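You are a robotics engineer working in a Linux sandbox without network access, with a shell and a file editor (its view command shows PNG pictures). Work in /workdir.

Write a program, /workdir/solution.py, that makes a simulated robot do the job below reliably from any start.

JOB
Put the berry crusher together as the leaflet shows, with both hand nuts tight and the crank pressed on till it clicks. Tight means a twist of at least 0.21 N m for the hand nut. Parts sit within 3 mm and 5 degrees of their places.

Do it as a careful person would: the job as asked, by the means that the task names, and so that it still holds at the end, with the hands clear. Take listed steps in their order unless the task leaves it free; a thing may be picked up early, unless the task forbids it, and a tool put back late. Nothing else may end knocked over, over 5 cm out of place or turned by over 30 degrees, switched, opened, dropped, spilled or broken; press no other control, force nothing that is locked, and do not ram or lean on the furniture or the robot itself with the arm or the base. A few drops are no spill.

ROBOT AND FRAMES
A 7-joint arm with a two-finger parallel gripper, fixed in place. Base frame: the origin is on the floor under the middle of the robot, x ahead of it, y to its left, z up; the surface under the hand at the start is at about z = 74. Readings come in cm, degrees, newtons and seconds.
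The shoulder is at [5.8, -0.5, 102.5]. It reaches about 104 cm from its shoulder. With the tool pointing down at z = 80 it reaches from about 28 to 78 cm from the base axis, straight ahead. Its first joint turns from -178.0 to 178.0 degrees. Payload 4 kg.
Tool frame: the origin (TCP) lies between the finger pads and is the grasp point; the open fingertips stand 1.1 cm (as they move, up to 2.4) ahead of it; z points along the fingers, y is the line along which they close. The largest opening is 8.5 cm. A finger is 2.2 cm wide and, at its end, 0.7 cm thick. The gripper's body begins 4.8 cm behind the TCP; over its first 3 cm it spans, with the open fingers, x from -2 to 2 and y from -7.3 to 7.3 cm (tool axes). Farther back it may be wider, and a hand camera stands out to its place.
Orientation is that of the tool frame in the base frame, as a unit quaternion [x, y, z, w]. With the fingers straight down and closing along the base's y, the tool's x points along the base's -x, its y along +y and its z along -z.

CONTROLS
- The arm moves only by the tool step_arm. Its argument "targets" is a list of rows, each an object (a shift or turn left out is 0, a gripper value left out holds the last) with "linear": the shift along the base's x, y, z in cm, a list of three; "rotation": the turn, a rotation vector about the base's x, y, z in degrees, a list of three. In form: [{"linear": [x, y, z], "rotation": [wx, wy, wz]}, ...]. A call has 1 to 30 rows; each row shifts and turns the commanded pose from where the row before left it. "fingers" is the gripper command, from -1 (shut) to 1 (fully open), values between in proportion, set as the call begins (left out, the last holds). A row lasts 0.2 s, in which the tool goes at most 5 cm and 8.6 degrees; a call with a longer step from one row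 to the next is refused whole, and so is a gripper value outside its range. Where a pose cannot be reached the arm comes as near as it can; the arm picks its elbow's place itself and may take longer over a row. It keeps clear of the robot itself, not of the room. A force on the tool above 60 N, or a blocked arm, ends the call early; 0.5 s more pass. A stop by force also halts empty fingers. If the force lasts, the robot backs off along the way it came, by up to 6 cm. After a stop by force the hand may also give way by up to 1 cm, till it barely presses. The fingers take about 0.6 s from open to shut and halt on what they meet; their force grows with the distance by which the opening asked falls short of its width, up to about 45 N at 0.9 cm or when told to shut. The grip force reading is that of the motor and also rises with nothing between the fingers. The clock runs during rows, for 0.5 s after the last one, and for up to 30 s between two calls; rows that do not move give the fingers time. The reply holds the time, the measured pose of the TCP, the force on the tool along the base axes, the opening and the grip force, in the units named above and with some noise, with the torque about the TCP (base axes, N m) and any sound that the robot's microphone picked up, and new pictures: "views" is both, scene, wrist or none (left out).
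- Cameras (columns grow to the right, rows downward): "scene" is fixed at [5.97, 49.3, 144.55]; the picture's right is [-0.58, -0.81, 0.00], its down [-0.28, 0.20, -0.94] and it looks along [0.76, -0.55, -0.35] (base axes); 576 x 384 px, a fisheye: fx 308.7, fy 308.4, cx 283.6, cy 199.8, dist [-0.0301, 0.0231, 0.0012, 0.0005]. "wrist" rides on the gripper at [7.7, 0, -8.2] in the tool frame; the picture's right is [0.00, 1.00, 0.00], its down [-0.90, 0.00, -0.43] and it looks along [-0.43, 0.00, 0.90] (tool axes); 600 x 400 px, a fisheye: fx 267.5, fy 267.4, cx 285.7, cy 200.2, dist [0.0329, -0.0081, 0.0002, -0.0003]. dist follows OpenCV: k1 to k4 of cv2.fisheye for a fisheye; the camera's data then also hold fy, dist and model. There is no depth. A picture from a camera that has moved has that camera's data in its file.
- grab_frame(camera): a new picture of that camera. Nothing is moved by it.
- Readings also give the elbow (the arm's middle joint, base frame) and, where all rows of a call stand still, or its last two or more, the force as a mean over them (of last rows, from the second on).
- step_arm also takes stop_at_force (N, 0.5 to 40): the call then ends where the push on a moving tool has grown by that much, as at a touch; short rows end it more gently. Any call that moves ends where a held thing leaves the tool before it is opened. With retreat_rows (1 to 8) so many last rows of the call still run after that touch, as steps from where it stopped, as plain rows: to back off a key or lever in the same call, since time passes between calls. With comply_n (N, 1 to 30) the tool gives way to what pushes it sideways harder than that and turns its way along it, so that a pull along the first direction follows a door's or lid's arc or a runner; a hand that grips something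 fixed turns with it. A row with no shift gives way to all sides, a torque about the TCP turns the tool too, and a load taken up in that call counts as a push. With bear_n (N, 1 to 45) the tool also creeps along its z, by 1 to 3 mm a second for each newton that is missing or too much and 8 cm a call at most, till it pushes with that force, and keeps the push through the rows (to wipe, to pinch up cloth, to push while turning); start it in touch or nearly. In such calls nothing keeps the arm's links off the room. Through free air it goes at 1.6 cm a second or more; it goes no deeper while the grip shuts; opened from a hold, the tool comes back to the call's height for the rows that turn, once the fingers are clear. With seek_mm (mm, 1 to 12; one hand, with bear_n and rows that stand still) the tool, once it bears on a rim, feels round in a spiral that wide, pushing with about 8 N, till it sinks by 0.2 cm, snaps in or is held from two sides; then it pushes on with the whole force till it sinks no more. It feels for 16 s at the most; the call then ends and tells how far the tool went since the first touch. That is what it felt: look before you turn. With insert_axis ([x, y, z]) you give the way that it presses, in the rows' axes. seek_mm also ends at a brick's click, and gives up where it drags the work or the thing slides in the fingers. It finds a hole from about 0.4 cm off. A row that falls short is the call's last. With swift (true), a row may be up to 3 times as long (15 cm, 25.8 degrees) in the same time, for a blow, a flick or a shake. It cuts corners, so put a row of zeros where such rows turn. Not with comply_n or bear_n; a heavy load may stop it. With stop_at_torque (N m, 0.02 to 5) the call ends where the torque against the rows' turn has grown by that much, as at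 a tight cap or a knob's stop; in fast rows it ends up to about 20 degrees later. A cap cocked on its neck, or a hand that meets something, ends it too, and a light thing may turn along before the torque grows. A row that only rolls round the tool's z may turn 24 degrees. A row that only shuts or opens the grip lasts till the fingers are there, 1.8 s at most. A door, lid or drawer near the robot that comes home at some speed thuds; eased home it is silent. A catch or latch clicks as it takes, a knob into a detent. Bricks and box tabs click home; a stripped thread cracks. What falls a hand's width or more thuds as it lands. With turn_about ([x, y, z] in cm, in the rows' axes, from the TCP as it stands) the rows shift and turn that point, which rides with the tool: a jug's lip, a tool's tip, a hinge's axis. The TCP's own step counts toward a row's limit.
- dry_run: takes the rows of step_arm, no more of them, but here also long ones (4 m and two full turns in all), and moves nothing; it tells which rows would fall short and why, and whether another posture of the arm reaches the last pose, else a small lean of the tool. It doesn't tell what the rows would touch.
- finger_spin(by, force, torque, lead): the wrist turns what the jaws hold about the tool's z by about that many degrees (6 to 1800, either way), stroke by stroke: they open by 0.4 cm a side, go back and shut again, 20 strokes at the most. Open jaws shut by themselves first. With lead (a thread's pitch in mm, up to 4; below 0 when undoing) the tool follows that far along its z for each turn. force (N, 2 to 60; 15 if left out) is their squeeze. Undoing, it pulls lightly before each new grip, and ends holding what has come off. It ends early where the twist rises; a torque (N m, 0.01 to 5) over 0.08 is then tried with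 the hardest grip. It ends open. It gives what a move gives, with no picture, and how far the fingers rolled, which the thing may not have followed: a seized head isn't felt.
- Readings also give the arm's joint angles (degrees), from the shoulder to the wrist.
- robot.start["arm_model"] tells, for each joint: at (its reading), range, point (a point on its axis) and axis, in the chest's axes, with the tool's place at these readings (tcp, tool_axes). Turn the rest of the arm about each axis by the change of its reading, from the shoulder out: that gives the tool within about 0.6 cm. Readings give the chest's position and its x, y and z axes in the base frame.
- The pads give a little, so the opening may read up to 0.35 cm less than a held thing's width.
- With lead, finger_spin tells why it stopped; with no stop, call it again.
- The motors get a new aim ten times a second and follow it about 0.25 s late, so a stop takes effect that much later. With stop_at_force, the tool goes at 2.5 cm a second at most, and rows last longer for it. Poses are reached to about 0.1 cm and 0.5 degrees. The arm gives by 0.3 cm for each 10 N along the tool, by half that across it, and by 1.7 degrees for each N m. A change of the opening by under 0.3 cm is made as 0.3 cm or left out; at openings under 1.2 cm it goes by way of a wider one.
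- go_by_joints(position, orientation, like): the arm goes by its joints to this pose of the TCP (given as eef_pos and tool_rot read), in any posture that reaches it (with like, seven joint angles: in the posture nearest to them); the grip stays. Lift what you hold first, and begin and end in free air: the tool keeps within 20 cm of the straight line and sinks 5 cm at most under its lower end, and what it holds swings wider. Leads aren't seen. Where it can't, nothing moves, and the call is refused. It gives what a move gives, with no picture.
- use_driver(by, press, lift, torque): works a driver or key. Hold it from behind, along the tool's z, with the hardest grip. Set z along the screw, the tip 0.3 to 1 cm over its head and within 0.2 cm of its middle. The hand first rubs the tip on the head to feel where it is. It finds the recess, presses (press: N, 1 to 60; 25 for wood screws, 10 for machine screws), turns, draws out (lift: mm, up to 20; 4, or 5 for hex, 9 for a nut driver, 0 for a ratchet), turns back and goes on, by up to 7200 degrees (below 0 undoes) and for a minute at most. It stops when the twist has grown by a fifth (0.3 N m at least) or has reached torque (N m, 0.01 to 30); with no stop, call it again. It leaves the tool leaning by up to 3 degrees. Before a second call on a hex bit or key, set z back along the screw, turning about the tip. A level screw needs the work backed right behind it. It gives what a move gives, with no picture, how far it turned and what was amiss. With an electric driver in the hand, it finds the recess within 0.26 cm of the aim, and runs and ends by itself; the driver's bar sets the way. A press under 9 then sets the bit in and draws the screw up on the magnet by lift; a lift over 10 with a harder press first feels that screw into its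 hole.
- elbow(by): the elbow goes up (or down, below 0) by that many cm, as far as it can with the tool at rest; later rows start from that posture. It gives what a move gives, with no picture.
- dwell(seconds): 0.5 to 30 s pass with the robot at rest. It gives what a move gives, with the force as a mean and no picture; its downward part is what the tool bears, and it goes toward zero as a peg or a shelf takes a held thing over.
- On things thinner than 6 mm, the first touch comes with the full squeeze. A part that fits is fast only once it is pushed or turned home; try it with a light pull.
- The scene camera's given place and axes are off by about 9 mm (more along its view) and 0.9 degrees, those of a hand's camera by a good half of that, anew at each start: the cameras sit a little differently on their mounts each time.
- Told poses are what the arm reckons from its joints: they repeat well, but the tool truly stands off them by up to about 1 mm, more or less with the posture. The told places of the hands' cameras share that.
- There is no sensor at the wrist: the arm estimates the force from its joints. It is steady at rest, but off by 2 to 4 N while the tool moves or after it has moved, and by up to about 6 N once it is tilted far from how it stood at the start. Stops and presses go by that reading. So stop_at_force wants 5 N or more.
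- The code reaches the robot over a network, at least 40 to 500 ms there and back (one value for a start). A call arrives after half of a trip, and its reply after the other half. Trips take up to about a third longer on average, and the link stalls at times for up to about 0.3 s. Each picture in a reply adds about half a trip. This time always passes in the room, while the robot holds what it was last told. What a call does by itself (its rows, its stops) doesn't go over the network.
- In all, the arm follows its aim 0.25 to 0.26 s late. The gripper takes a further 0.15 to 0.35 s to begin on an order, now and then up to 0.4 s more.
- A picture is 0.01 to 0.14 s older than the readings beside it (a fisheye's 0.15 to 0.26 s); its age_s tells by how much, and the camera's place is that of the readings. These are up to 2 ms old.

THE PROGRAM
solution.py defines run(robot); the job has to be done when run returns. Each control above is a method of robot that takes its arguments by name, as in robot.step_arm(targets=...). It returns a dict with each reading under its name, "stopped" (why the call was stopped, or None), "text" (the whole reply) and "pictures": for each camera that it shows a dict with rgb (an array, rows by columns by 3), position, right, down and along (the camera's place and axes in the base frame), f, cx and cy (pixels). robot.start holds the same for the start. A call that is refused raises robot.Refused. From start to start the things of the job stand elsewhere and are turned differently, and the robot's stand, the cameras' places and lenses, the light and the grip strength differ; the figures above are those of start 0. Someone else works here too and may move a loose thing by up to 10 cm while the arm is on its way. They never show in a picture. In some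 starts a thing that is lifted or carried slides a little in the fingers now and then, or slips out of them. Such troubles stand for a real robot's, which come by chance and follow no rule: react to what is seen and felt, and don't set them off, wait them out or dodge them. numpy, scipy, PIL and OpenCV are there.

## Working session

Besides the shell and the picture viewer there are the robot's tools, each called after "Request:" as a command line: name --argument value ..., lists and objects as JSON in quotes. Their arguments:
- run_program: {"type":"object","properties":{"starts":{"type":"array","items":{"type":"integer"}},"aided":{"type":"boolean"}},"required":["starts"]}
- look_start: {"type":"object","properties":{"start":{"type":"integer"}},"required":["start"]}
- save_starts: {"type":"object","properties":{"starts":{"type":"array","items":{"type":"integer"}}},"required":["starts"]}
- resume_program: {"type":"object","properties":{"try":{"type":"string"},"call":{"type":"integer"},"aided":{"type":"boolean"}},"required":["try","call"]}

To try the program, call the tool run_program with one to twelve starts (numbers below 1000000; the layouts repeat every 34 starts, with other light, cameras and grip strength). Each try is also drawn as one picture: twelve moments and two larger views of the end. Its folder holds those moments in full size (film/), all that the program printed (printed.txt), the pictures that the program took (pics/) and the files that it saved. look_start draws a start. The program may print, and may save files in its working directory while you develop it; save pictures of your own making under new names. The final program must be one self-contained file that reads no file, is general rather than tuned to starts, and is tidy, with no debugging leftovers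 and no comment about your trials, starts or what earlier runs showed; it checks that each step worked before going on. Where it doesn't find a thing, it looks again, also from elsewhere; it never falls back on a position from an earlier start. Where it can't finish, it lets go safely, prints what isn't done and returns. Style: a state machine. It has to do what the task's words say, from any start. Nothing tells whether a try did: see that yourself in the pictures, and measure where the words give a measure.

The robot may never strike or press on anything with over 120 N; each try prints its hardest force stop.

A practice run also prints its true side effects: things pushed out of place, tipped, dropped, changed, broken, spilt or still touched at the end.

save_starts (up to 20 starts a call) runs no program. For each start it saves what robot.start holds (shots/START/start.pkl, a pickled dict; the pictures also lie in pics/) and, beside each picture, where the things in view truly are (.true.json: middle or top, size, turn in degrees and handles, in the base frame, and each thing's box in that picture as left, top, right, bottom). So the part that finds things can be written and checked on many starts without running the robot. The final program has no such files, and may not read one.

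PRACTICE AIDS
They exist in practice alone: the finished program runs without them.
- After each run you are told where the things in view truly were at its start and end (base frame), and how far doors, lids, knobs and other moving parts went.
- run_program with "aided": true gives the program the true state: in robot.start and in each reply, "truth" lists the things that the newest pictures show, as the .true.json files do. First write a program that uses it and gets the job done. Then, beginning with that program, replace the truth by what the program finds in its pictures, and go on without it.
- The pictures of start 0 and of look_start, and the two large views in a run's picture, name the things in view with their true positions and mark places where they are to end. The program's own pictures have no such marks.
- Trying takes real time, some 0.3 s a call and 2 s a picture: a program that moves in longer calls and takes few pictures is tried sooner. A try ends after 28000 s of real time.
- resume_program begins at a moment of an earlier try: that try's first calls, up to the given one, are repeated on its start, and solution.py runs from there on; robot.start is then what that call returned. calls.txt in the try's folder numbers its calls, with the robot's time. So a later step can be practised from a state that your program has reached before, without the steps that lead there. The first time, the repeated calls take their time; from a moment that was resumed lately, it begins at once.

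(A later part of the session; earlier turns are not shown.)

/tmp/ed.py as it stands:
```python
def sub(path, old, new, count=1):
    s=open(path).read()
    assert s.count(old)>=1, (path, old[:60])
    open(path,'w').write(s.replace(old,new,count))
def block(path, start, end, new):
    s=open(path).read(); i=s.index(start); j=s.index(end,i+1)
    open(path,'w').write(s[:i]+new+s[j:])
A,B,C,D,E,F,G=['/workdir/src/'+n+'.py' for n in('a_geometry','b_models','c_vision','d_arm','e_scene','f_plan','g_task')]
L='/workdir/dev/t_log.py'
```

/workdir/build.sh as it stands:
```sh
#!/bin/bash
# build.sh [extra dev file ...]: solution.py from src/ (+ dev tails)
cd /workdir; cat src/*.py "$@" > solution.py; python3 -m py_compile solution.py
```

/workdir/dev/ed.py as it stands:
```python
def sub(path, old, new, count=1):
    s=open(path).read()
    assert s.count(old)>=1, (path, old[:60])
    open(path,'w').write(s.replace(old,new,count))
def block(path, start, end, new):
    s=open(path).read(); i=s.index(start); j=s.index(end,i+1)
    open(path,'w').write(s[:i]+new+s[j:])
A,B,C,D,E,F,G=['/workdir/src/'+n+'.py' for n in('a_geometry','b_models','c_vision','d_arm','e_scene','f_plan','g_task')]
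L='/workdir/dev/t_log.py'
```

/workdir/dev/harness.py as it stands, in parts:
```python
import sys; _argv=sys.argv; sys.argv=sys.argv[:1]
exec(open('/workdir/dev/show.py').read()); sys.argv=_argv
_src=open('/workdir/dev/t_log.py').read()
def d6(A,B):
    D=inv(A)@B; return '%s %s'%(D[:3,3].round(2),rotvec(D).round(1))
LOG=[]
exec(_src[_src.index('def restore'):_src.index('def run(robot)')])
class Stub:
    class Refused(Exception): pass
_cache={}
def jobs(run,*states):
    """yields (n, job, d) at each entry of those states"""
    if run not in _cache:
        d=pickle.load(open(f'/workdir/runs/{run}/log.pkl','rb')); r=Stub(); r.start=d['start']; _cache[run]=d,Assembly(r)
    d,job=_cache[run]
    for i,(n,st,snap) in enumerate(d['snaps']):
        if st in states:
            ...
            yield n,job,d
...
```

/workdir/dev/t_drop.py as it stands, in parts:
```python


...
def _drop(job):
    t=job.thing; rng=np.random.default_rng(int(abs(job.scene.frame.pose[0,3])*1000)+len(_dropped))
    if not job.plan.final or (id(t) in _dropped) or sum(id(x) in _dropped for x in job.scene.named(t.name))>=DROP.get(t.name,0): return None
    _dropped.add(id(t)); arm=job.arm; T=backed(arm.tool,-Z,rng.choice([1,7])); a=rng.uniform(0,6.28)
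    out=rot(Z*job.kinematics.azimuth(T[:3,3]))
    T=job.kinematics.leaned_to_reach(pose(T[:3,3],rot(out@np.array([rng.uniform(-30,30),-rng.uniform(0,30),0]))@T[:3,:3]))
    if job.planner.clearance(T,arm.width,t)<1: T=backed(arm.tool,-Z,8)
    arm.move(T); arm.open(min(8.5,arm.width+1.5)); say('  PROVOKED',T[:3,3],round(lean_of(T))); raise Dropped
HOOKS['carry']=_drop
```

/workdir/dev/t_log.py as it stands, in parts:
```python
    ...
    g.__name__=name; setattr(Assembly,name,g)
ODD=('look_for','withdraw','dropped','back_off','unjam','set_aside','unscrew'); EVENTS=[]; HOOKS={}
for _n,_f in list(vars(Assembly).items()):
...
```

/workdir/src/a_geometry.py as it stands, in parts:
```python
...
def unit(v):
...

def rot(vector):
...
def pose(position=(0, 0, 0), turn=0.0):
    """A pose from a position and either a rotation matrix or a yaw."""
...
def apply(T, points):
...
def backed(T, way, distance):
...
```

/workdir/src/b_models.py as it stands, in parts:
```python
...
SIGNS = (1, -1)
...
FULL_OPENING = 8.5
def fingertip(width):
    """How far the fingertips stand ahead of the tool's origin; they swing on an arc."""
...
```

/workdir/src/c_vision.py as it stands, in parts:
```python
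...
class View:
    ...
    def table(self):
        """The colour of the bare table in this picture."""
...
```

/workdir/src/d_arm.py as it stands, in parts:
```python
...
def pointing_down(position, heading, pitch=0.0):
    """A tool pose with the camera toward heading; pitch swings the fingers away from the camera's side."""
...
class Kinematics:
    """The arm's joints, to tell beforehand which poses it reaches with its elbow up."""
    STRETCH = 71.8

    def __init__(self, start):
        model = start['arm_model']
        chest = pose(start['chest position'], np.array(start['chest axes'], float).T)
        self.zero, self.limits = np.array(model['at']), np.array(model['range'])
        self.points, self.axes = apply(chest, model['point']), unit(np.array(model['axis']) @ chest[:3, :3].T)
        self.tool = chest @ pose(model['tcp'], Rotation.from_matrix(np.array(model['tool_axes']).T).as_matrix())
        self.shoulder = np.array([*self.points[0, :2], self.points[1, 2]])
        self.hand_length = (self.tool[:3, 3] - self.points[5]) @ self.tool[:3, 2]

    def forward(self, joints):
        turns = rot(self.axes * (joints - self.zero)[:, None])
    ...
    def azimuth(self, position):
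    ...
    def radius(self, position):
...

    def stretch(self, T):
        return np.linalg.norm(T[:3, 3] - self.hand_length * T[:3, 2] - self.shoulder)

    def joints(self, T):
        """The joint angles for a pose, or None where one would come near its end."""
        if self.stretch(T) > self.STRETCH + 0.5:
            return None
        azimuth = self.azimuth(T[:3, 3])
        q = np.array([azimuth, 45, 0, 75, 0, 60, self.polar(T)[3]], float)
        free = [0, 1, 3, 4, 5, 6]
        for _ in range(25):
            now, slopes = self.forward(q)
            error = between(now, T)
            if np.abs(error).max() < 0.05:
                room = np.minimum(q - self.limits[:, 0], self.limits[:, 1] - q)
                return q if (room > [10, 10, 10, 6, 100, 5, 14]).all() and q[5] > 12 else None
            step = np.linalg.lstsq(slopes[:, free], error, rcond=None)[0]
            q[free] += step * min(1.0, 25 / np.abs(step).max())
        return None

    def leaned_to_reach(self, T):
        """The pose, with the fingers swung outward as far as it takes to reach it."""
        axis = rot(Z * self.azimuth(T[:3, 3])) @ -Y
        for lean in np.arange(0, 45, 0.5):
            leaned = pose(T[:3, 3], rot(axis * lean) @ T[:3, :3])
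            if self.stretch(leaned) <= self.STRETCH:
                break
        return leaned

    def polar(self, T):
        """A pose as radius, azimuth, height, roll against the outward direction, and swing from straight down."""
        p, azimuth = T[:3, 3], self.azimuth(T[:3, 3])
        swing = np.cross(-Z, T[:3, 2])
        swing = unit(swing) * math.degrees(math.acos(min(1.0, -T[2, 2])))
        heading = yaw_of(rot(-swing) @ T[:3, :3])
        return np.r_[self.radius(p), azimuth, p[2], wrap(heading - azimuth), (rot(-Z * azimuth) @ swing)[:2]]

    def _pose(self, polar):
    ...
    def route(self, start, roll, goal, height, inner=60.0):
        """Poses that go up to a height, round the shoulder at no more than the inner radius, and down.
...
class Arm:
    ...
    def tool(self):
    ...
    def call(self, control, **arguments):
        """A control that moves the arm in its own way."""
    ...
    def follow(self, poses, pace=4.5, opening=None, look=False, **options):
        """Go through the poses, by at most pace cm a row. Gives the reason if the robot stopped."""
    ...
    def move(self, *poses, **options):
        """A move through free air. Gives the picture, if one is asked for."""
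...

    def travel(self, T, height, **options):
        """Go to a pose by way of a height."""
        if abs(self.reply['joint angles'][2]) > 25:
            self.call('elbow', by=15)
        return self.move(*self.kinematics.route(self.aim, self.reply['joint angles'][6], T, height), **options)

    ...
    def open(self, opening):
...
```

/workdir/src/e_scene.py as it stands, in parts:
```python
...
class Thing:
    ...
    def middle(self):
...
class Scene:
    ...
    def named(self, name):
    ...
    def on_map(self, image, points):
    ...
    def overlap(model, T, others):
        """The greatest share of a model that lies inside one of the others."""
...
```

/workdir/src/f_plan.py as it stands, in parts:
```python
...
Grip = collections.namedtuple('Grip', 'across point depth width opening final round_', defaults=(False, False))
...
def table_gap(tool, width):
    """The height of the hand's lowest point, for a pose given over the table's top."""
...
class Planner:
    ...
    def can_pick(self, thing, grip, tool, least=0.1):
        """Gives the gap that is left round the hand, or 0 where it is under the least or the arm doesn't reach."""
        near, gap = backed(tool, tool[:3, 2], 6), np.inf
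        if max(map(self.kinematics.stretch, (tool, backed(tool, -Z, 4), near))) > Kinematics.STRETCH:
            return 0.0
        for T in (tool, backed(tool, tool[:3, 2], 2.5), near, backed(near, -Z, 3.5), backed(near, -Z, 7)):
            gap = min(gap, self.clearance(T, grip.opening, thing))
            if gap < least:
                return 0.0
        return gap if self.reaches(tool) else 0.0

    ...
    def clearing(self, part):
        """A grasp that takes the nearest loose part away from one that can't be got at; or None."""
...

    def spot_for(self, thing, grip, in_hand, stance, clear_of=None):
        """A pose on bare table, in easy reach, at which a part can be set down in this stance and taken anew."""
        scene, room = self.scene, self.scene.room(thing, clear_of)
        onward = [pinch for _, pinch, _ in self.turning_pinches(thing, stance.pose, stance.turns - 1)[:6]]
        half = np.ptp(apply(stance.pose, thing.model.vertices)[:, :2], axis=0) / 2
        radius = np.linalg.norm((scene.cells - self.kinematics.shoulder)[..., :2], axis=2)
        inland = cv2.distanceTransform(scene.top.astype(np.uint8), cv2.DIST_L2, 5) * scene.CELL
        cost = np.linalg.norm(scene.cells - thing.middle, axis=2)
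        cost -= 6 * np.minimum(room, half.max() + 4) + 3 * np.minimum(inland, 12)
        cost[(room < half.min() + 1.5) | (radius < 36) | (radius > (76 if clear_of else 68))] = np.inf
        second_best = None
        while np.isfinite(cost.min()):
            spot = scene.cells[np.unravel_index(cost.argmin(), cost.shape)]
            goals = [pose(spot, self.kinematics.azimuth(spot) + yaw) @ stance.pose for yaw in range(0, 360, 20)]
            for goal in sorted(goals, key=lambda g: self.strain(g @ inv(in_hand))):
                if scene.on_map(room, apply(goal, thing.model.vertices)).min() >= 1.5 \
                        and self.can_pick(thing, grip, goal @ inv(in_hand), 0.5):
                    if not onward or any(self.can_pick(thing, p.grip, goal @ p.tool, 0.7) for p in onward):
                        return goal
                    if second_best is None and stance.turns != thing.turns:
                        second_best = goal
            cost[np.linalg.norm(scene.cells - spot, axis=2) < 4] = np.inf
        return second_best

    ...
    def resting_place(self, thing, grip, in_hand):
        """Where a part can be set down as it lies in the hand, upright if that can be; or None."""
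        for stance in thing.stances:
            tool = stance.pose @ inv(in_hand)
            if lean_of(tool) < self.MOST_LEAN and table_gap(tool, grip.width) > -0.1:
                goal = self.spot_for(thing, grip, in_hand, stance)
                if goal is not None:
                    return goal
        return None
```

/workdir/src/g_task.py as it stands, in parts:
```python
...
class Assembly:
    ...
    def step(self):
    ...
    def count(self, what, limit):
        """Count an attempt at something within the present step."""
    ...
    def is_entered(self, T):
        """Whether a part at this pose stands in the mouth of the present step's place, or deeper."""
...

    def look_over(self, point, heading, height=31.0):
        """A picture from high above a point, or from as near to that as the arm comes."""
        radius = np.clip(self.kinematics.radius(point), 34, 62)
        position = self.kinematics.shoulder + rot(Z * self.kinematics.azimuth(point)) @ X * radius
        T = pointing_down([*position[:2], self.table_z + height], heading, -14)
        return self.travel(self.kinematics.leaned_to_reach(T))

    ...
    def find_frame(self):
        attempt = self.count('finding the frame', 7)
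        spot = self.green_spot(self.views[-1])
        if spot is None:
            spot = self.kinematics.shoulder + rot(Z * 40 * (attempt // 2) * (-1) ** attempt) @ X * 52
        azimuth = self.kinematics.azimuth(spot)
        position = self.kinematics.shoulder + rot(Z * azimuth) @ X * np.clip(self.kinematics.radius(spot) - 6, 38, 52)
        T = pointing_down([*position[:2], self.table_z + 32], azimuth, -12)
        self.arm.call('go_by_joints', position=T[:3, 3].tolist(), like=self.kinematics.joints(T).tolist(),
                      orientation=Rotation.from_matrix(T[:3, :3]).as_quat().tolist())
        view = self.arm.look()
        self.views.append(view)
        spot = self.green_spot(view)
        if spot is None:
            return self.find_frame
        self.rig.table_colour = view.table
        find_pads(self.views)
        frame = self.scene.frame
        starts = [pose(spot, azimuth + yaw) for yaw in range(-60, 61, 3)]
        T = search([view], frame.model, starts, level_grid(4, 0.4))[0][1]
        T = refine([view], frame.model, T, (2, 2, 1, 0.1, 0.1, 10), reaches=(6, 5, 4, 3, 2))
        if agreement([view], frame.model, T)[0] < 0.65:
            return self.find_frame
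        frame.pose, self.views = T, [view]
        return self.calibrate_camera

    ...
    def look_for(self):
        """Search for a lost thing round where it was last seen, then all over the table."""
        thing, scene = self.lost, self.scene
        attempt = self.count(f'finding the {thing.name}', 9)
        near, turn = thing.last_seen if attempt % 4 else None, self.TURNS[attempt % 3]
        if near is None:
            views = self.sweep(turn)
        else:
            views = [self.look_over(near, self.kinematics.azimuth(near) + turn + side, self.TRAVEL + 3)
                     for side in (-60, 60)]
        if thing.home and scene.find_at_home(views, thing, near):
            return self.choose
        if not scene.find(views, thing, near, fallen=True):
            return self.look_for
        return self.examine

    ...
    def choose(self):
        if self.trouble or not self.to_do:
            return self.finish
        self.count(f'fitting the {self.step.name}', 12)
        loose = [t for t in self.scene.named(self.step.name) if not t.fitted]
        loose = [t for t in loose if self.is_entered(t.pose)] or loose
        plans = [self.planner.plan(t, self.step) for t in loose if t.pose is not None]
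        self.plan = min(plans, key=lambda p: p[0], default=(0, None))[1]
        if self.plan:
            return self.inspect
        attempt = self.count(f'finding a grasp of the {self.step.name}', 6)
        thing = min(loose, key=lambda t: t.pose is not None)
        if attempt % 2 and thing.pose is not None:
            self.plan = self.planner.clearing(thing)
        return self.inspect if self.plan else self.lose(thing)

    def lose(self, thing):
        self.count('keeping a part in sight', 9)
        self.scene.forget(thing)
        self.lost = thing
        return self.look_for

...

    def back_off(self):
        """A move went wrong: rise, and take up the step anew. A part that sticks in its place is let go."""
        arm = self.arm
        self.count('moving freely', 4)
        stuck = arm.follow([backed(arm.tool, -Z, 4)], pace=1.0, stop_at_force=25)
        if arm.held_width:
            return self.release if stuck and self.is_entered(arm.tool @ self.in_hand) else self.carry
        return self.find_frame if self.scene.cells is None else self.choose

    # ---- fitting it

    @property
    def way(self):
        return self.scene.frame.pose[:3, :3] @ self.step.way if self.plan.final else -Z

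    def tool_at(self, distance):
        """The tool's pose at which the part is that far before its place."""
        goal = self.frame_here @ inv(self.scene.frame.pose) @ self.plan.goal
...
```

```bash
cd /workdir && cat > /tmp/e5.py <<'E'
exec(open('/workdir/dev/ed.py').read())
sub(D,"    STRETCH = 71.8\n","    STRETCH, FOLD, BEND = 71.8, 28.5, (16, 110)\n")
sub(D,'''        self.hand_length = (self.tool[:3, 3] - self.points[5]) @ self.tool[:3, 2]
''','''        self.hand_length = (self.tool[:3, 3] - self.points[5]) @ self.tool[:3, 2]
        self.upper_arm, self.forearm = (abs((self.points[k + 1] - self.points[k - 1]) @ self.axes[k]) for k in (2, 4))
''')
block(D,'    def stretch(self','    def joints(','''    def is_easy(self, T):
        """Whether the arm is neither stretched nor folded at a pose, and its wrist neither straight nor at its end."""
        wrist = T[:3, 3] - self.hand_length * T[:3, 2] - self.shoulder
        stretch = np.linalg.norm(wrist)
        if not self.FOLD < stretch < self.STRETCH:
            return False
        line = wrist / stretch
        below = unit(line * line[2] - Z)
        corner = math.acos((self.forearm ** 2 + stretch ** 2 - self.upper_arm ** 2) / (2 * self.forearm * stretch))
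        along, under = line @ T[:3, 2], below @ T[:3, 2]
        bend = math.acos(np.clip(along * math.cos(corner) + under * math.sin(corner), -1, 1))
        return math.degrees(math.atan2(under, along) - corner) > self.BEND[0] and math.degrees(bend) < self.BEND[1]

''')
sub(D,'''        if self.stretch(T) > self.STRETCH + 0.5:
            return None
''','')
sub(D,"return q if (room > [10, 10, 10, 6, 100, 5, 14]).all() and q[5] > 12 else None","return q if (room > [10, 10, 10, 5, 100, 5, 14]).all() and q[5] > 12 else None")
block(D,'    def leaned_to_reach(','    def polar(','''    def eased(self, T):
        """The pose, with the fingers swung outward or inward as far as it takes to make it an easy one."""
        axis = rot(Z * self.azimuth(T[:3, 3])) @ -Y
        leaned = (pose(T[:3, 3], rot(axis * s * lean) @ T[:3, :3]) for lean in np.arange(0, 50, 0.5) for s in SIGNS)
        return next(filter(self.is_easy, leaned), T)

''')
for p in (D,G,'/workdir/dev/t_drop.py'):
    s=open(p).read(); open(p,'w').write(s.replace('leaned_to_reach','eased'))
sub(F,'''        return all(self.kinematics.stretch(T) <= Kinematics.STRETCH for T in poses) \\
            and self.kinematics.joints(poses[0]) is not None''','''        return all(map(self.kinematics.is_easy, poses)) and self.kinematics.joints(poses[0]) is not None''')
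sub(F,'''        if max(map(self.kinematics.stretch, (tool, backed(tool, -Z, 4), near))) > Kinematics.STRETCH:''','''        if not all(map(self.kinematics.is_easy, (tool, backed(tool, -Z, 4), near))):''')
sub(D,'''    def travel(self, T, height, **options):''','''    def go_by_joints(self, T):
        """Go to a pose in the usual posture, from whatever posture the arm is in."""
        self.call('go_by_joints', position=T[:3, 3].tolist(), like=self.kinematics.joints(T).tolist(),
                  orientation=Rotation.from_matrix(T[:3, :3]).as_quat().tolist())

    @property
    def is_cramped(self):
        """Whether the wrist has flipped or a joint has come to its end."""
        joints, limits = np.array(self.reply['joint angles']), self.kinematics.limits
        return joints[5] < 5 or min((joints - limits[:, 0]).min(), (limits[:, 1] - joints).min()) < 2

    def travel(self, T, height, **options):''')
sub(G,'''        position = self.kinematics.shoulder + rot(Z * azimuth) @ X * np.clip(self.kinematics.radius(spot) - 6, 38, 52)
        T = pointing_down([*position[:2], self.table_z + 32], azimuth, -12)
        self.arm.call('go_by_joints', position=T[:3, 3].tolist(), like=self.kinematics.joints(T).tolist(),
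                      orientation=Rotation.from_matrix(T[:3, :3]).as_quat().tolist())
''','''        self.arm.go_by_joints(self.overhead(azimuth, self.kinematics.radius(spot) - 6))
''')
sub(G,'''    def look_over(self''','''    def overhead(self, azimuth, radius):
        """An easy pose high over the table."""
        position = self.kinematics.shoulder + rot(Z * azimuth) @ X * np.clip(radius, 38, 52)
        return pointing_down([*position[:2], self.table_z + 32], azimuth, -12)

    def look_over(self''')
block(G,'    def back_off(self):','    # ---- fitting it','''    def back_off(self):
        """A move went wrong: rise, and take up the step anew. A part that sticks in its place is let go."""
        arm, kinematics = self.arm, self.kinematics
        self.count('moving freely', 5)
        stuck = arm.follow([backed(arm.tool, -Z, 4)], pace=1.0, stop_at_force=25)
        if stuck and arm.held_width and self.is_entered(arm.tool @ self.in_hand):
            return self.release
        arm.follow([kinematics.eased(backed(arm.tool, -Z, 4))], pace=1.0, stop_at_force=25)
        if arm.is_cramped:
            arm.go_by_joints(self.overhead(kinematics.azimuth(arm.tool[:3, 3]), kinematics.radius(arm.tool[:3, 3])))
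        if arm.held_width:
            return self.carry
        return self.find_frame if self.scene.cells is None else self.choose

''')
sub(G,"self.count(f'fitting the {self.step.name}', 12)","self.count(f'fitting the {self.step.name}', 24)")
E
python3 /tmp/e5.py; grep -n "stretch\|STRETCH" src/*.py dev/*.py | grep -v c_vision | cut -c1-150; cat > /tmp/t12.py <<'E'
exec(open('/workdir/dev/harness.py').read())
d=pickle.load(open(f'/workdir/runs/022_start21/log.pkl','rb')); K=Kinematics(d['start']); print(K.upper_arm,K.forearm,K.hand_length)
rng=np.random.default_rng(0); easy=[];hard=[]
for i in range(600):
    T=K._pose([rng.uniform(26,85),rng.uniform(-50,50),rng.uniform(76,106),rng.uniform(-100,100),*rng.uniform(-45,45,2)])
    if K.is_easy(T):
        q=K.joints(T); easy.append(np.full(7,np.nan) if q is None else q)
easy=np.array(easy); print(len(easy),np.isnan(easy[:,0]).sum(),np.nanmin(easy,0),np.nanmax(easy,0))
t0=time.time(); K.route(K._pose([30,0,78,100,0,40]),100,K._pose([80,50,78,-100,0,-40]),96); print(time.time()-t0)
E
python3 /tmp/t12.py; dev/lg 022_start22 195 215 | cut -c1-200; python3 dev/show.py 022_start22 201 202 203 -o
```

```text
src/d_arm.py:13:    STRETCH, FOLD, BEND = 71.8, 28.5, (16, 110)
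src/d_arm.py:43:        """Whether the arm is neither stretched nor folded at a pose, and its wrist neither straight nor at its end."""
src/d_arm.py:45:        stretch = np.linalg.norm(wrist)
src/d_arm.py:46:        if not self.FOLD < stretch < self.STRETCH:
src/d_arm.py:48:        line = wrist / stretch
src/d_arm.py:50:        corner = math.acos((self.forearm ** 2 + stretch ** 2 - self.upper_arm ** 2) / (2 * self.forearm * stretch))
42.07481172627932 31.439686054798965 30.95007872373078
327 4 [ -71.278  -18.957    0.      26.419  -72.961   20.356 -159.937] [ 70.905  77.821   0.    135.547  72.024 109.985 153.764]
0.009485960006713867
 #196 {saf: 16} 14 z 85.44 F [-2.9, 0.0, 7.5] Tz -0.18 w 1.98 g 37.2 |
 left 0.01 off [ 0.05 0.01 -0.01] [ 0.1 0.1 -0.2]
 seated 0.75 [ 0.03 -0.03 -0. ] [ 0.1 -0.1 0.3] proud 0.61 at 0.6
> choose #198 t=620 bearing
> look_for #198 t=620 bearing
 found (array([44.18, 6.78, 75.57]), array([ 0., 1., -0.]), 1) last [44.22 6.76 75.55] cpu 2.0
> examine #200 t=629 bearing
 found (array([44.19, 6.75, 75.55]), array([ 0., -1., 0.]), -180) last [44.22 6.76 75.55] cpu 13.0
> choose #207 t=655 bearing
> look_for #207 t=655 bearing
 found (array([44.17, 6.74, 75.57]), array([-0., 1., -0.]), -180) last [44.19 6.75 75.55] cpu 1.8
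> examine #209 t=680 bearing
 found (array([44.25, 6.76, 75.55]), array([-0., 1., 0.]), 0) last [44.19 6.75 75.55] cpu 10.7
> choose #214 t=703 bearing
> look_for #214 t=703 bearing
 found (array([44.2 , 6.79, 75.57]), array([ 0., 1., -0.]), 0) last [44.25 6.76 75.55] cpu 2.3
```

View /tmp/a.png

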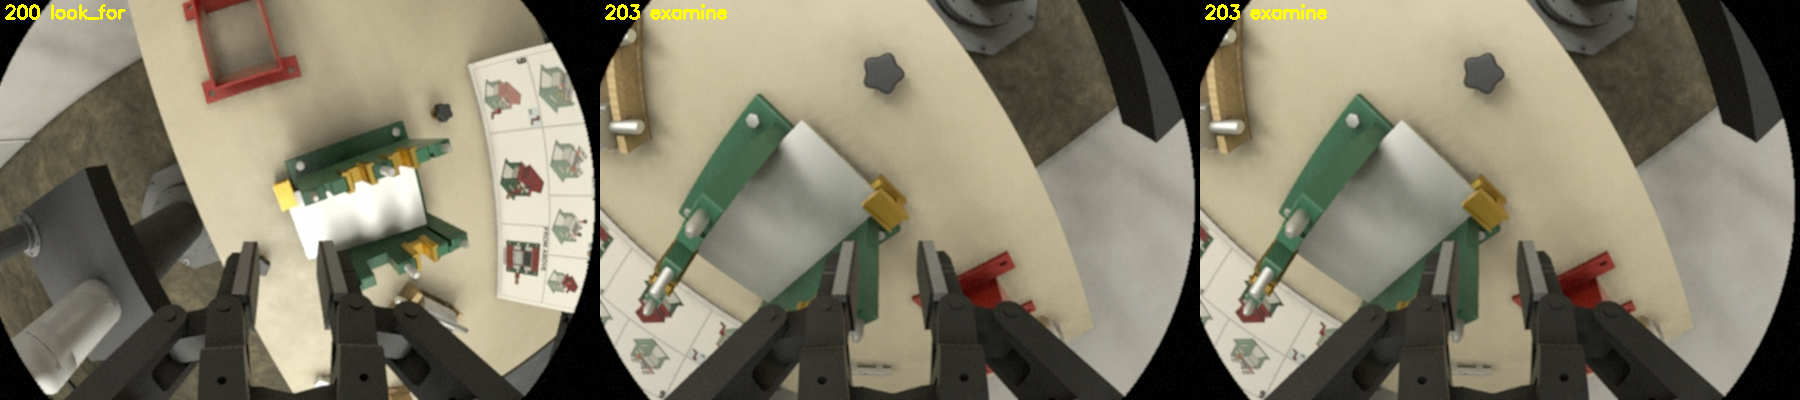

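```bash
cd /workdir && f='seated\|frame_here\|fingers: -1\|hold slid False\|> dropped\|> choose\|> examine\|> set_down\|saf: 16\| left \|saf: 7'; dev/lg 022_start16 37 197 | cut -c1-170 | grep -v "$f" | sed 's/array//g'; dev/lg 022_start8 60 85 | cut -c1-170 | grep -v "$f"| sed 's/array//g'
```

```text
> look_for #37 t=129 bearing
 found (([54.35, 11.56, 75.05]), ([ 1., 0., -0.]), 168) last [50.85 5.81 86.86] cpu 1.0
 found (([54.4 , 11.46, 75.43]), ([-0.98, -0.02, -0.18]), -44) last [50.85 5.81 86.86] cpu 12.9
 at [50.37 11.21 75.76] final True lean 6/6 cpu 3.6
 q 0.82 [50.45 11.92 75.76] 146.1
 #49 {saf: 10} 8 z 78.29 F [-0.2, 2.5, 1.9] Tz -0.06 w 3.84 g 0.0 | stopped in row 8: forceg
> withdraw #49 t=186 bearing
> look_for #51 t=189 bearing
 found (([50.37, 12.04, 75.76]), ([ 0., -0., 1.]), 146) last [50.45 11.92 75.76] cpu 0.8
 found (([50.36, 11.97, 75.75]), ([ 0., -0., 1.]), 147) last [50.45 11.92 75.76] cpu 9.2
 at [50.36 11.97 75.75] final False up [ 0. -0. 1.] -> [0. 0. 1.] at [65.53 16.41 74.06] lean 0/0 cpu 3.6
 q 0.93 [50.5 12. 75.75] 146.3
 gripped [-0.06 0. 0. ] [-0. -0. 0.] w 3.13 [0.91 0.96 0.79]
 at [65.53 16.41 75.77] final True lean 0/0 cpu 2.6
 q 0.85 [65.59 16.53 75.77] 15.6
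 gripped [-0.07 -0. 0. ] [0. 0. 0.1] w 1.99 [0.92 0.78 0.83]
 #78 {fingers: -0.18} 1 z 88.73 F [0.82, 2.79, -1.02] Tz -0.27 w 3.53 g 0.1 | heard: thud
 PROVOKED [65.56 16.65 88.74] 22
> look_for #79 t=278 bearing
 found (([68.47, 25.31, 75.07]), ([ 1., -0., 0.]), 74) last [66.15 17.09 86.88] cpu 2.0
 found (([68.44, 25.21, 75.04]), ([-1., -0., 0.]), 150) last [66.15 17.09 86.88] cpu 12.2
 at [71.74 46.91 75.81] final False up [ 0. -0. 1.] -> [0. 0. 1.] at [66.55 30.91 74.08] lean 24/24 cpu 6.6
 q 0.94 [71.69 46.77 75.81] 9.8
 gripped [0.04 0.01 0.02] [-0. 0. 0.] w 3.13 [0.96 0.74 0.81]
 at [66.55 30.91 75.79] final True lean 0/0 cpu 4.5
 q 0.85 [66.63 30.9 75.79] -13.1
 gripped [-0.06 -0.01 -0.01] [0. 0. 0.] w 1.99 [0.9 0.67 0.83]
 #113 {fingers: -0.18} 1 z 88.79 F [0.78, 2.87, -2.08] Tz -0.12 w 3.53 g 0.1 | heard: thud
 PROVOKED [66.56 30.91 88.79] 27
> look_for #114 t=395 bearing
 found (([76.63, 39.59, 75.09]), ([ 1., -0., 0.]), 157) last [67.02 31.59 87.03] cpu 1.1
 found (([76.56, 39.58, 75.04]), ([-1., -0., 0.]), -86) last [67.02 31.59 87.03] cpu 10.3
 at [68.44 25.21 75.04] final False up [-1. -0. 0.] -> [-1. -0. 0.] at [67.17 31.12 75.08] lean 0/0 cpu 8.6
 q 0.92 [68.41 25.24 75.04] 110.5
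 gripped [ 0.03 0.01 -0.01] [ 0. -0. 0.] w 3.09 [0.84 0.96 0.88]
 at [67.04 29.41 75.08] final False up [-1. -0. 0.] -> [0. 0. 1.] at [72.52 13.4 74.05] lean 42/48 cpu 6.5
 q 0.89 [67.08 29.7 75.08] 136.9
 gripped [-0.18 0.02 0.11] [-0. 0. 0.] w 3.13 [0.74 0.86 0.8 ]
 hold slid True [ 0.18 -0.5 -0.09] [-0. 4.3 0. ] [0.93 0.87 0.76] was 0.51
> set_aside #145 t=519 bearing
 at [68.04 27.41 75.07] final False up [-1. -0. 0.] -> [0. 0. 1.] at [72.52 13.9 74.05] lean 42/48 cpu 6.7
 q 0.88 [68.05 27.49 75.07] 81.7
 gripped [-0.09 0. 0.17] [ 0.1 -0. -0.1] w 3.13 [0.7 0.81 0.81]
 at [72.52 13.9 75.76] final True lean 0/0 cpu 5.1
 q 0.85 [72.48 13.9 75.76] -68.2
 gripped [ 0.08 -0. -0.02] [-0. 0. 0.2] w 1.99 [0.92 0.78 0.83]
> look_for #174 t=596 bearing
 found (([68.87, 15.31, 75.05]), ([1., 0., 0.]), -54) last [72.51 13.97 89.02] cpu 1.0
 found (([68.84, 15.26, 75.04]), ([-1., -0., 0.]), 107) last [72.51 13.97 89.02] cpu 10.7
 at [68.84 15.26 75.04] final False up [-1. -0. 0.] -> [0. 0. 1.] at [72.52 13.9 74.05] lean 42/48 cpu 3.2
 q 0.78 [68.84 15.18 75.04] -111.0
 gripped [-0.24 0.02 0. ] [ 0. 0. -0.] w 3.13 [0.65 0.9 0.8 ]
 hold slid True [-0. -0. 0.07] [-0. 0. 0.] [0.86 0.92 0.78] was 0.60
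> finish #195 t=679 bearing
 gripped [0.06 0.02 0.05] [ 0. 0. -0.] w 2.01 [0.92 0.72 0.83]
 at [73.92 9.43 75.62] final True lean 0/0 cpu 0.2
> look_for #69 t=246 bearing
 found (([77.13, 0.19, 75.61]), ([-0., -0., 1.]), 108) last [73.97 9.39 75.62] cpu 1.1
 found (([77.02, 0.21, 75.62]), ([-0., -0., 1.]), 109) last [73.97 9.39 75.62] cpu 8.3
 at [77.02 0.21 75.62] final True lean 6/6 cpu 0.1
 q 0.86 [77.03 0.23 75.62] 108.9
 gripped [-0.08 0.01 0.01] [ 0. 0. -0.1] w 2.01 [0.88 0.78 0.79]
```

```bash
cd /workdir && cat > /tmp/e6.py <<'E'
exec(open('/workdir/dev/ed.py').read())
sub(F,'''    def spot_for(self''','''    def dragging(self, part):
        """Two poses by which the shut fingertips, set on top of a part, draw it into the open; or None."""
        scene, room, shut = self.scene, self.scene.room(part), Grip(X, None, 0, 0, 0)
        others, points = scene.others(part, near=part.middle, within=10), apply(part.pose, part.model.face_points)
        top = points[points[:, 2] > points[:, 2].max() - 0.2]
        spot = top[np.linalg.norm(top - top.mean(axis=0), axis=1).argmin()]
        shifts = sorted((rot(Z * angle) @ X * 4 for angle in range(0, 360, 20)),
                        key=lambda shift: -scene.on_map(room, apply(pose(shift) @ part.pose, part.model.probe)).mean())
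        for shift in shifts[:9]:
            if max(scene.overlap(part.model, pose(shift * k / 8) @ part.pose, others) for k in range(2, 9)) > 0.02:
                continue
            for pitch, heading in itertools.product((0, 15, -15, 30, -30, 45, -45), range(0, 360, 30)):
                tool = pointing_down(spot, heading, pitch)
                tool = backed(tool, tool[:3, 2], fingertip(0))
                if all(self.can_pick(part, shut, pose(shift * k / 2) @ tool, 0.3) for k in range(3)):
                    return tool, pose(shift) @ tool
        return None

    def spot_for(self''')
sub(F,'table_gap(tool, grip.width) > -0.1:','table_gap(tool, grip.width) > -0.5:')
sub(G,'''        if attempt % 2 and thing.pose is not None:
            self.plan = self.planner.clearing(thing)
        return self.inspect if self.plan else self.lose(thing)
''','''        if thing.pose is None or attempt % 3 == 1:
            return self.lose(thing)
        self.lost, self.plan = thing, self.planner.clearing(thing) if attempt % 3 == 0 else None
        return self.inspect if self.plan else self.drag

    def drag(self):
        """No grasp has room: draw the part away from what it lies against."""
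        arm, thing = self.arm, self.lost
        touch, end = not thing.holder and self.planner.dragging(thing) or (None, None)
        if touch is not None:
            near = backed(touch, touch[:3, 2], 3)
            self.travel(self.kinematics.eased(backed(near, -Z, 7)), opening=0)
            arm.move(near, backed(touch, -Z, 0.6), pace=1.0)
            arm.follow([backed(touch, Z, 0.35)], pace=0.1, stop_at_force=7)
            arm.follow([pose(end[:3, 3] - touch[:3, 3] - 0.1 * Z) @ arm.aim], pace=0.3, stop_at_force=20)
            arm.move(backed(arm.tool, arm.tool[:3, 2], 5), pace=1.0)
            arm.open(FULL_OPENING / 2)
        return self.lose(thing)
''')
sub(G,"attempt = self.count(f'finding a grasp of the {self.step.name}', 6)","attempt = self.count(f'finding a grasp of the {self.step.name}', 9)")
sub(G,"self.count('keeping a part in sight', 9)","self.count('keeping a part in sight', 14)")
sub(G,"attempt = self.count(f'finding the {thing.name}', 9)","attempt = self.count(f'finding the {thing.name}', 20)")
sub(L,"ODD=('look_for',","ODD=('drag','look_for',")
E
python3 /tmp/e6.py; ./build.sh dev/t_log.py; cat > /tmp/t13.py <<'E'
exec(open('/workdir/dev/harness.py').read())
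for run,N in (('022_start22',207),('022_start24',189),('022_start24',133)):
  for n,job,d in jobs(run,'choose'):
    if n!=N: continue
    t=[t for t in job.scene.named('bearing') if not t.fitted][0]; t0=time.time(); r=job.planner.dragging(t)
    print(run,t.middle,None if r is None else (r[0][:3,3],r[0][:3,2],(r[1]-r[0])[:3,3]),round(time.time()-t0,1))
E
python3 /tmp/t13.py; echo "022_start22 207 choose" > dev/resume.txt; echo "globals().update(STOP_AFTER=4); job.to_do[:]=STEPS[3:]; job.tries.clear(); job.tries[11,'finding a grasp of the bearing']=1" >> dev/resume.txt
```

```text
022_start22 [44.194  6.746 75.553] (array([43.444,  6.665, 79.496]), array([ 0.,  0., -1.]), array([-3.759,  1.368,  0.   ])) 0.1
022_start24 [ 57.876 -16.108  75.584] (array([ 57.535, -16.785,  79.502]), array([ 0.,  0., -1.]), array([0.695, 3.939, 0.   ])) 0.0
022_start24 [38.972 19.305 75.496] None 0.9
```

Request:
resume_program --try "022_start22" --call 207

```text
start 22: the program ran to its end; ended at 1122 s after 88 calls; force stops 0; side effects: none; picture: runs/023_start22/film.png
truly, at the start (base frame, cm): brass bearing middle [39.2, -12.0, 75.7], turned 100.0 degrees; brass bearing middle [35.7, 4.1, 75.7], turned 121.0 degrees; brass bearing middle [51.6, 15.0, 75.7], turned 172.0 degrees; brass bearing middle [42.6, 13.6, 75.7], turned 43.0 degrees; splash board middle [43.4, 47.6, 77.6], turned 9.0 degrees; splash board middle [44.1, 43.2, 77.6], turned 9.0 degrees; long drive roller middle [60.0, -20.3, 77.2], turned 40.0 degrees; black idle roller middle [53.5, -24.4, 77.2], turned 40.0 degrees; keeper bar middle [38.6, -21.7, 74.9], turned -148.0 degrees; keeper bar middle [71.2, 33.1, 74.9], turned 46.0 degrees; red hopper middle [45.8, 28.7, 77.6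], turned -5.0 degrees; hand nut middle [37.7, -1.2, 75.3], turned 65.0 degrees; hand nut middle [68.4, 9.9, 75.3], turned -35.0 degrees; red crank middle [50.0, -42.9, 79.6], turned -119.0 degrees; board stand middle [43.7, 45.4, 75.2], turned -81.0 degrees
truly, at the end (base frame, cm): brass bearing middle [56.4, 7.3, 83.5], turned -90.0 degrees; brass bearing middle [44.3, 7.3, 75.6], turned -1.0 degrees; brass bearing middle [56.4, -3.3, 83.5], turned 90.0 degrees; brass bearing middle [51.7, 7.3, 83.5], turned 90.0 degrees; splash board middle [43.4, 47.6, 77.6], turned 9.0 degrees; splash board middle [44.1, 43.2, 77.6], turned 9.0 degrees; long drive roller middle [60.0, -20.3, 77.2], turned 40.0 degrees; black idle roller middle [53.5, -24.4, 77.2], turned 40.0 degrees; keeper bar middle [40.5, -30.3, 74.9], turned -142.0 degrees; keeper bar middle [71.2, 33.1, 74.9], turned 46.0 degrees; red hopper middle [45.8, 28.8, 77.6], turned -5.0 degrees; hand nut middle [37.7, -1.2, 75.3], turned 65.0 degrees; hand nut middle [68.4, 9.9, 75.3], turned -35.0 degrees; red crank middle [50.0, -42.9, 79.6], turned -119.0 degrees
Stopped: finding a grasp of the bearing did not work in 9 tries. Not fitted: bearing, board, board, idle roller, drive roller, keeper, keeper, nut, nut, hopper, crank
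left 11 cpu 147 drag#207(bearing) look_for#213(bearing) drag#220(bearing) look_for#220(bearing) look_for#230(bearing) drag#237(bearing) look_for#237(bearing) drag#250(bearing) look_for#250(bearing) look_for#259(bearing) drag#266(bearing) look_for#273(bearing) drag#280(bearing) look_for#280(bearing)
```

```bash
cd /workdir && dev/lg 023_start22 207 240 | cut -c1-200 | sed 's/array//g'; python3 - <<'E'
import pickle
d=pickle.load(open('/workdir/runs/023_start22/log.pkl','rb'))
for n,name,k,r in d['calls']:
    if 208<=n<=213 or 267<=n<=273: print(n,len(k.get('targets',[])),r['eef_pos'],r['wrist_force'],r['width'],r['stopped'])
E
python3 dev/show.py 023_start22 208 217 218 219 -o
```

```text
> choose #207 t=655 bearing
> drag #207 t=655 bearing
 #208 {fingers: -1.0} 28 z 89.52 F [-0.78, -0.13, -0.1] Tz -0.03 w 0.0 g 26.3 |
 #210 {saf: 7} 10 z 79.51 F [-0.4, -0.6, 1.3] Tz -0.16 w 0.0 g 26.9 | stopped in row 10: force
 #211 {saf: 20} 14 z 79.40 F [0.6, -0.7, -0.2] Tz -0.12 w 0.0 g 26.9 |
> look_for #213 t=676 bearing
 found (([44.25, 6.99, 75.57]), ([-0., 1., -0.]), -1) last [44.19 6.75 75.55] cpu 1.4
> examine #215 t=684 bearing
 found (([44.36, 7.01, 75.55]), ([-0., 1., 0.]), -1) last [44.19 6.75 75.55] cpu 14.8
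> choose #220 t=706 bearing
> drag #220 t=706 bearing
> look_for #220 t=706 bearing
 found (([44.2 , 6.95, 75.57]), ([-0., 1., 0.]), -179) last [44.36 7.01 75.55] cpu 1.5
> examine #223 t=736 bearing
 found (([44.27, 6.96, 75.55]), ([ 0., -1., 0.]), 179) last [44.36 7.01 75.55] cpu 11.4
> choose #230 t=762 bearing
> look_for #230 t=762 bearing
 found (([44.25, 6.96, 75.57]), ([0., 1., 0.]), 0) last [44.27 6.96 75.55] cpu 2.6
> examine #233 t=789 bearing
 found (([44.26, 6.94, 75.55]), ([-0., 1., 0.]), -1) last [44.27 6.96 75.55] cpu 13.1
> choose #237 t=810 bearing
> drag #237 t=810 bearing
> look_for #237 t=810 bearing
 found (([44.22, 6.9 , 75.57]), ([-0., 1., 0.]), -2) last [44.26 6.94 75.55] cpu 4.7
208 28 [43.4, 6.61, 89.52] [-0.9, -0.2, 0.6] 0.0 None
209 11 [43.29, 6.55, 80.09] [0.3, -0.1, 0.6] 0.0 None
210 10 [43.36, 6.6, 79.51] [-0.4, -0.6, 1.3] 0.0 stopped in row 10: the force on the tool changed by as much as was asked; the commanded pose now lies on the row's line, as far along as the tool got
211 14 [39.55, 7.94, 79.4] [0.6, -0.7, -0.2] 0.0 None
212 5 [39.55, 7.91, 84.39] [-1.7, -0.3, -1.9] 0.0 None
213 1 [39.54, 7.94, 84.37] [-2.1, -0.9, -0.1] 4.22 None
267 0 [41.5, 8.41, 86.91] [0.0, -1.5, 0.1] 4.22 None
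268 28 [43.43, 6.84, 89.54] [0.5, -1.6, 0.8] 0.0 None
269 11 [43.39, 6.83, 80.07] [-0.3, -1.0, 1.3] 0.0 None
270 10 [43.41, 6.85, 79.49] [0.1, -0.9, 1.8] 0.0 stopped in row 10: the force on the tool changed by as much as was asked; the commanded pose now lies on the row's line, as far along as the tool got
271 14 [39.59, 8.24, 79.37] [1.2, -1.1, 0.9] 0.0 None
272 5 [39.56, 8.18, 84.37] [-0.4, -0.6, -0.9] 0.0 None
273 1 [39.56, 8.18, 84.35] [-0.4, -0.6, -0.8] 4.22 None
```

View /tmp/a.png

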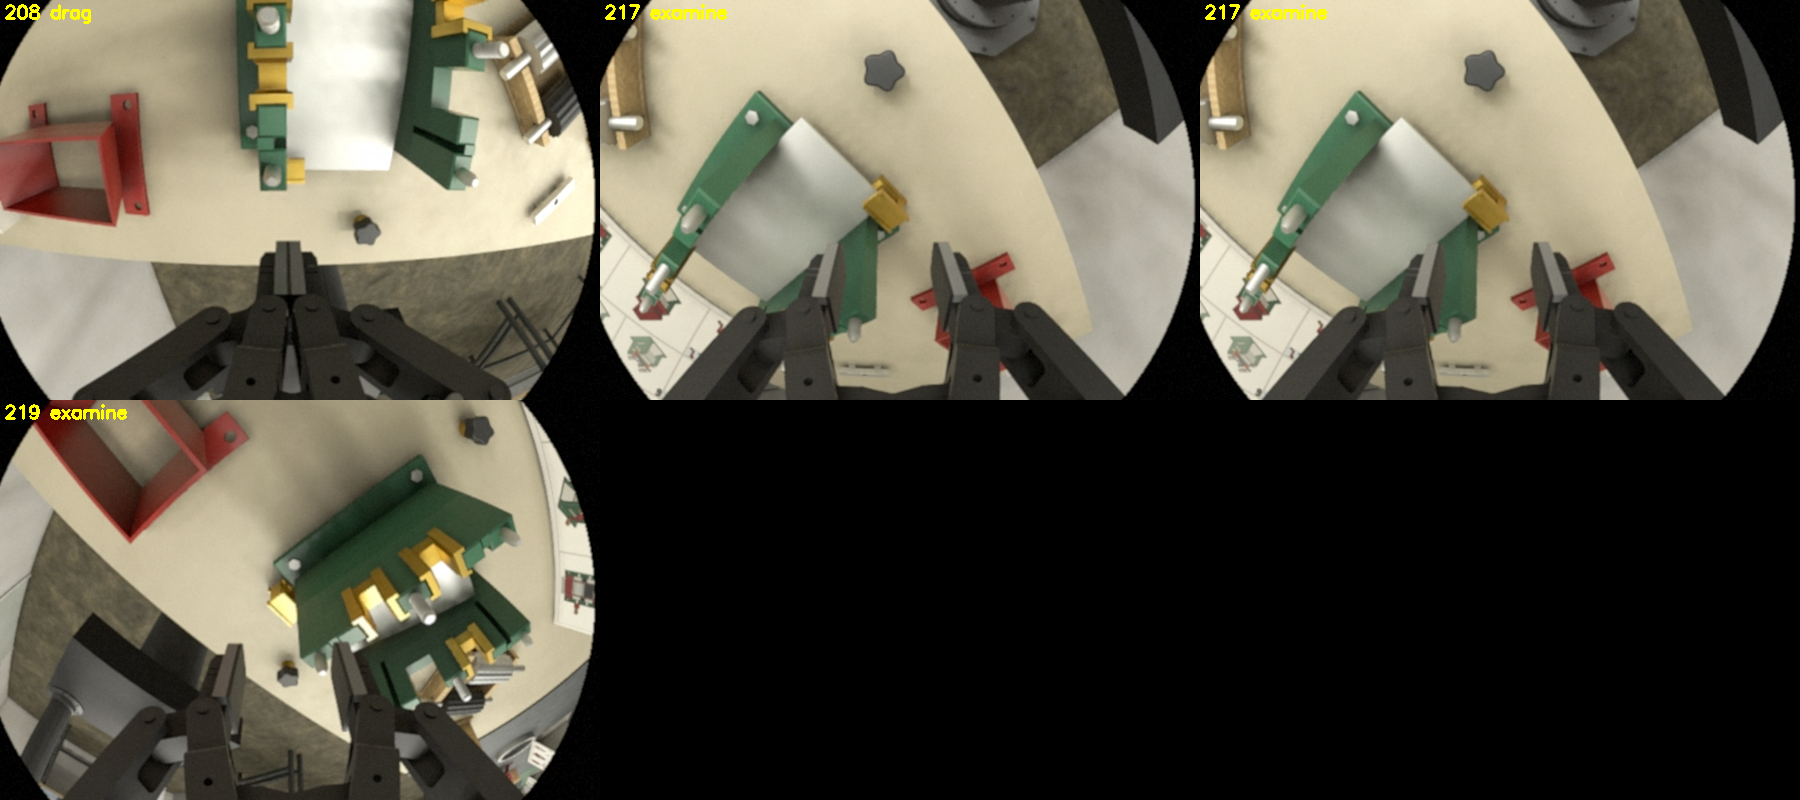

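```bash
cd /workdir && cat > /tmp/e7.py <<'E'
exec(open('/workdir/dev/ed.py').read())
sub(F,'''        top = points[points[:, 2] > points[:, 2].max() - 0.2]
        spot = top[np.linalg.norm(top - top.mean(axis=0), axis=1).argmin()]
''','''        spot = np.r_[part.middle[:2], points[np.linalg.norm((points - part.middle)[:, :2], axis=1) < 1, 2].max()]
''')
sub(G,'''            arm.follow([backed(touch, Z, 0.35)], pace=0.1, stop_at_force=7)
            arm.follow([pose(end[:3, 3] - touch[:3, 3] - 0.1 * Z) @ arm.aim], pace=0.3, stop_at_force=20)
''','''            arm.follow([backed(touch, Z, 1.0)], pace=0.1, stop_at_force=7)
            pressed = backed(arm.aim, Z, 0.3)
            arm.follow([pressed, pose(end[:3, 3] - touch[:3, 3]) @ pressed], pace=0.3, stop_at_force=25)
''')
E
python3 /tmp/e7.py; ./build.sh dev/t_log.py; python3 /tmp/t13.py
```

```text
022_start22 [44.194  6.746 75.553] (array([43.326,  8.248, 78.868]), array([ 0.354, -0.612, -0.707]), array([-3.759,  1.368,  0.   ])) 0.2
022_start24 [ 57.876 -16.108  75.584] (array([ 57.876, -16.108,  79.618]), array([ 0.,  0., -1.]), array([0.695, 3.939, 0.   ])) 0.0
022_start24 [38.972 19.305 75.496] None 1.0
```

Request:
resume_program --try "022_start22" --call 207

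```text
start 22: the program ran to its end; ended at 1166 s after 103 calls; force stops 0; side effects: none; picture: runs/024_start22/film.png
truly, at the start (base frame, cm): brass bearing middle [39.2, -12.0, 75.7], turned 100.0 degrees; brass bearing middle [35.7, 4.1, 75.7], turned 121.0 degrees; brass bearing middle [51.6, 15.0, 75.7], turned 172.0 degrees; brass bearing middle [42.6, 13.6, 75.7], turned 43.0 degrees; splash board middle [43.4, 47.6, 77.6], turned 9.0 degrees; splash board middle [44.1, 43.2, 77.6], turned 9.0 degrees; long drive roller middle [60.0, -20.3, 77.2], turned 40.0 degrees; black idle roller middle [53.5, -24.4, 77.2], turned 40.0 degrees; keeper bar middle [38.6, -21.7, 74.9], turned -148.0 degrees; keeper bar middle [71.2, 33.1, 74.9], turned 46.0 degrees; red hopper middle [45.8, 28.7, 77.6], turned -5.0 degrees; hand nut middle [37.7, -1.2, 75.3], turned 65.0 degrees; hand nut middle [68.4, 9.9, 75.3], turned -35.0 degrees; red crank middle [50.0, -42.9, 79.6], turned -119.0 degrees; board stand middle [43.7, 45.4, 75.2], turned -81.0 degrees
truly, at the end (base frame, cm): brass bearing middle [56.4, 7.3, 83.5], turned -90.0 degrees; brass bearing middle [44.1, 7.2, 75.8], turned 0.0 degrees; brass bearing middle [56.4, -3.3, 83.5], turned 90.0 degrees; brass bearing middle [51.7, 7.3, 83.5], turned 90.0 degrees; splash board middle [43.4, 47.6, 77.6], turned 9.0 degrees; splash board middle [44.1, 43.2, 77.6], turned 9.0 degrees; long drive roller middle [60.0, -20.3, 77.2], turned 40.0 degrees; black idle roller middle [53.5, -24.4, 77.2], turned 40.0 degrees; keeper bar middle [40.5, -30.3, 74.9], turned -142.0 degrees; keeper bar middle [71.2, 33.1, 74.9], turned 46.0 degrees; red hopper middle [45.8, 28.8, 77.6],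 turned -5.0 degrees; hand nut middle [37.7, -1.2, 75.3], turned 65.0 degrees; hand nut middle [68.4, 9.9, 75.3], turned -35.0 degrees; red crank middle [50.0, -42.9, 79.6], turned -119.0 degrees
Stopped: finding a grasp of the bearing did not work in 9 tries. Not fitted: bearing, board, board, idle roller, drive roller, keeper, keeper, nut, nut, hopper, crank
left 11 cpu 149 drag#207(bearing) look_for#213(bearing) drag#218(bearing) look_for#224(bearing) look_for#232(bearing) drag#238(bearing) look_for#244(bearing) drag#258(bearing) look_for#265(bearing) look_for#273(bearing) drag#279(bearing) look_for#285(bearing) drag#290(bearing) look_for#297(bearing)
```

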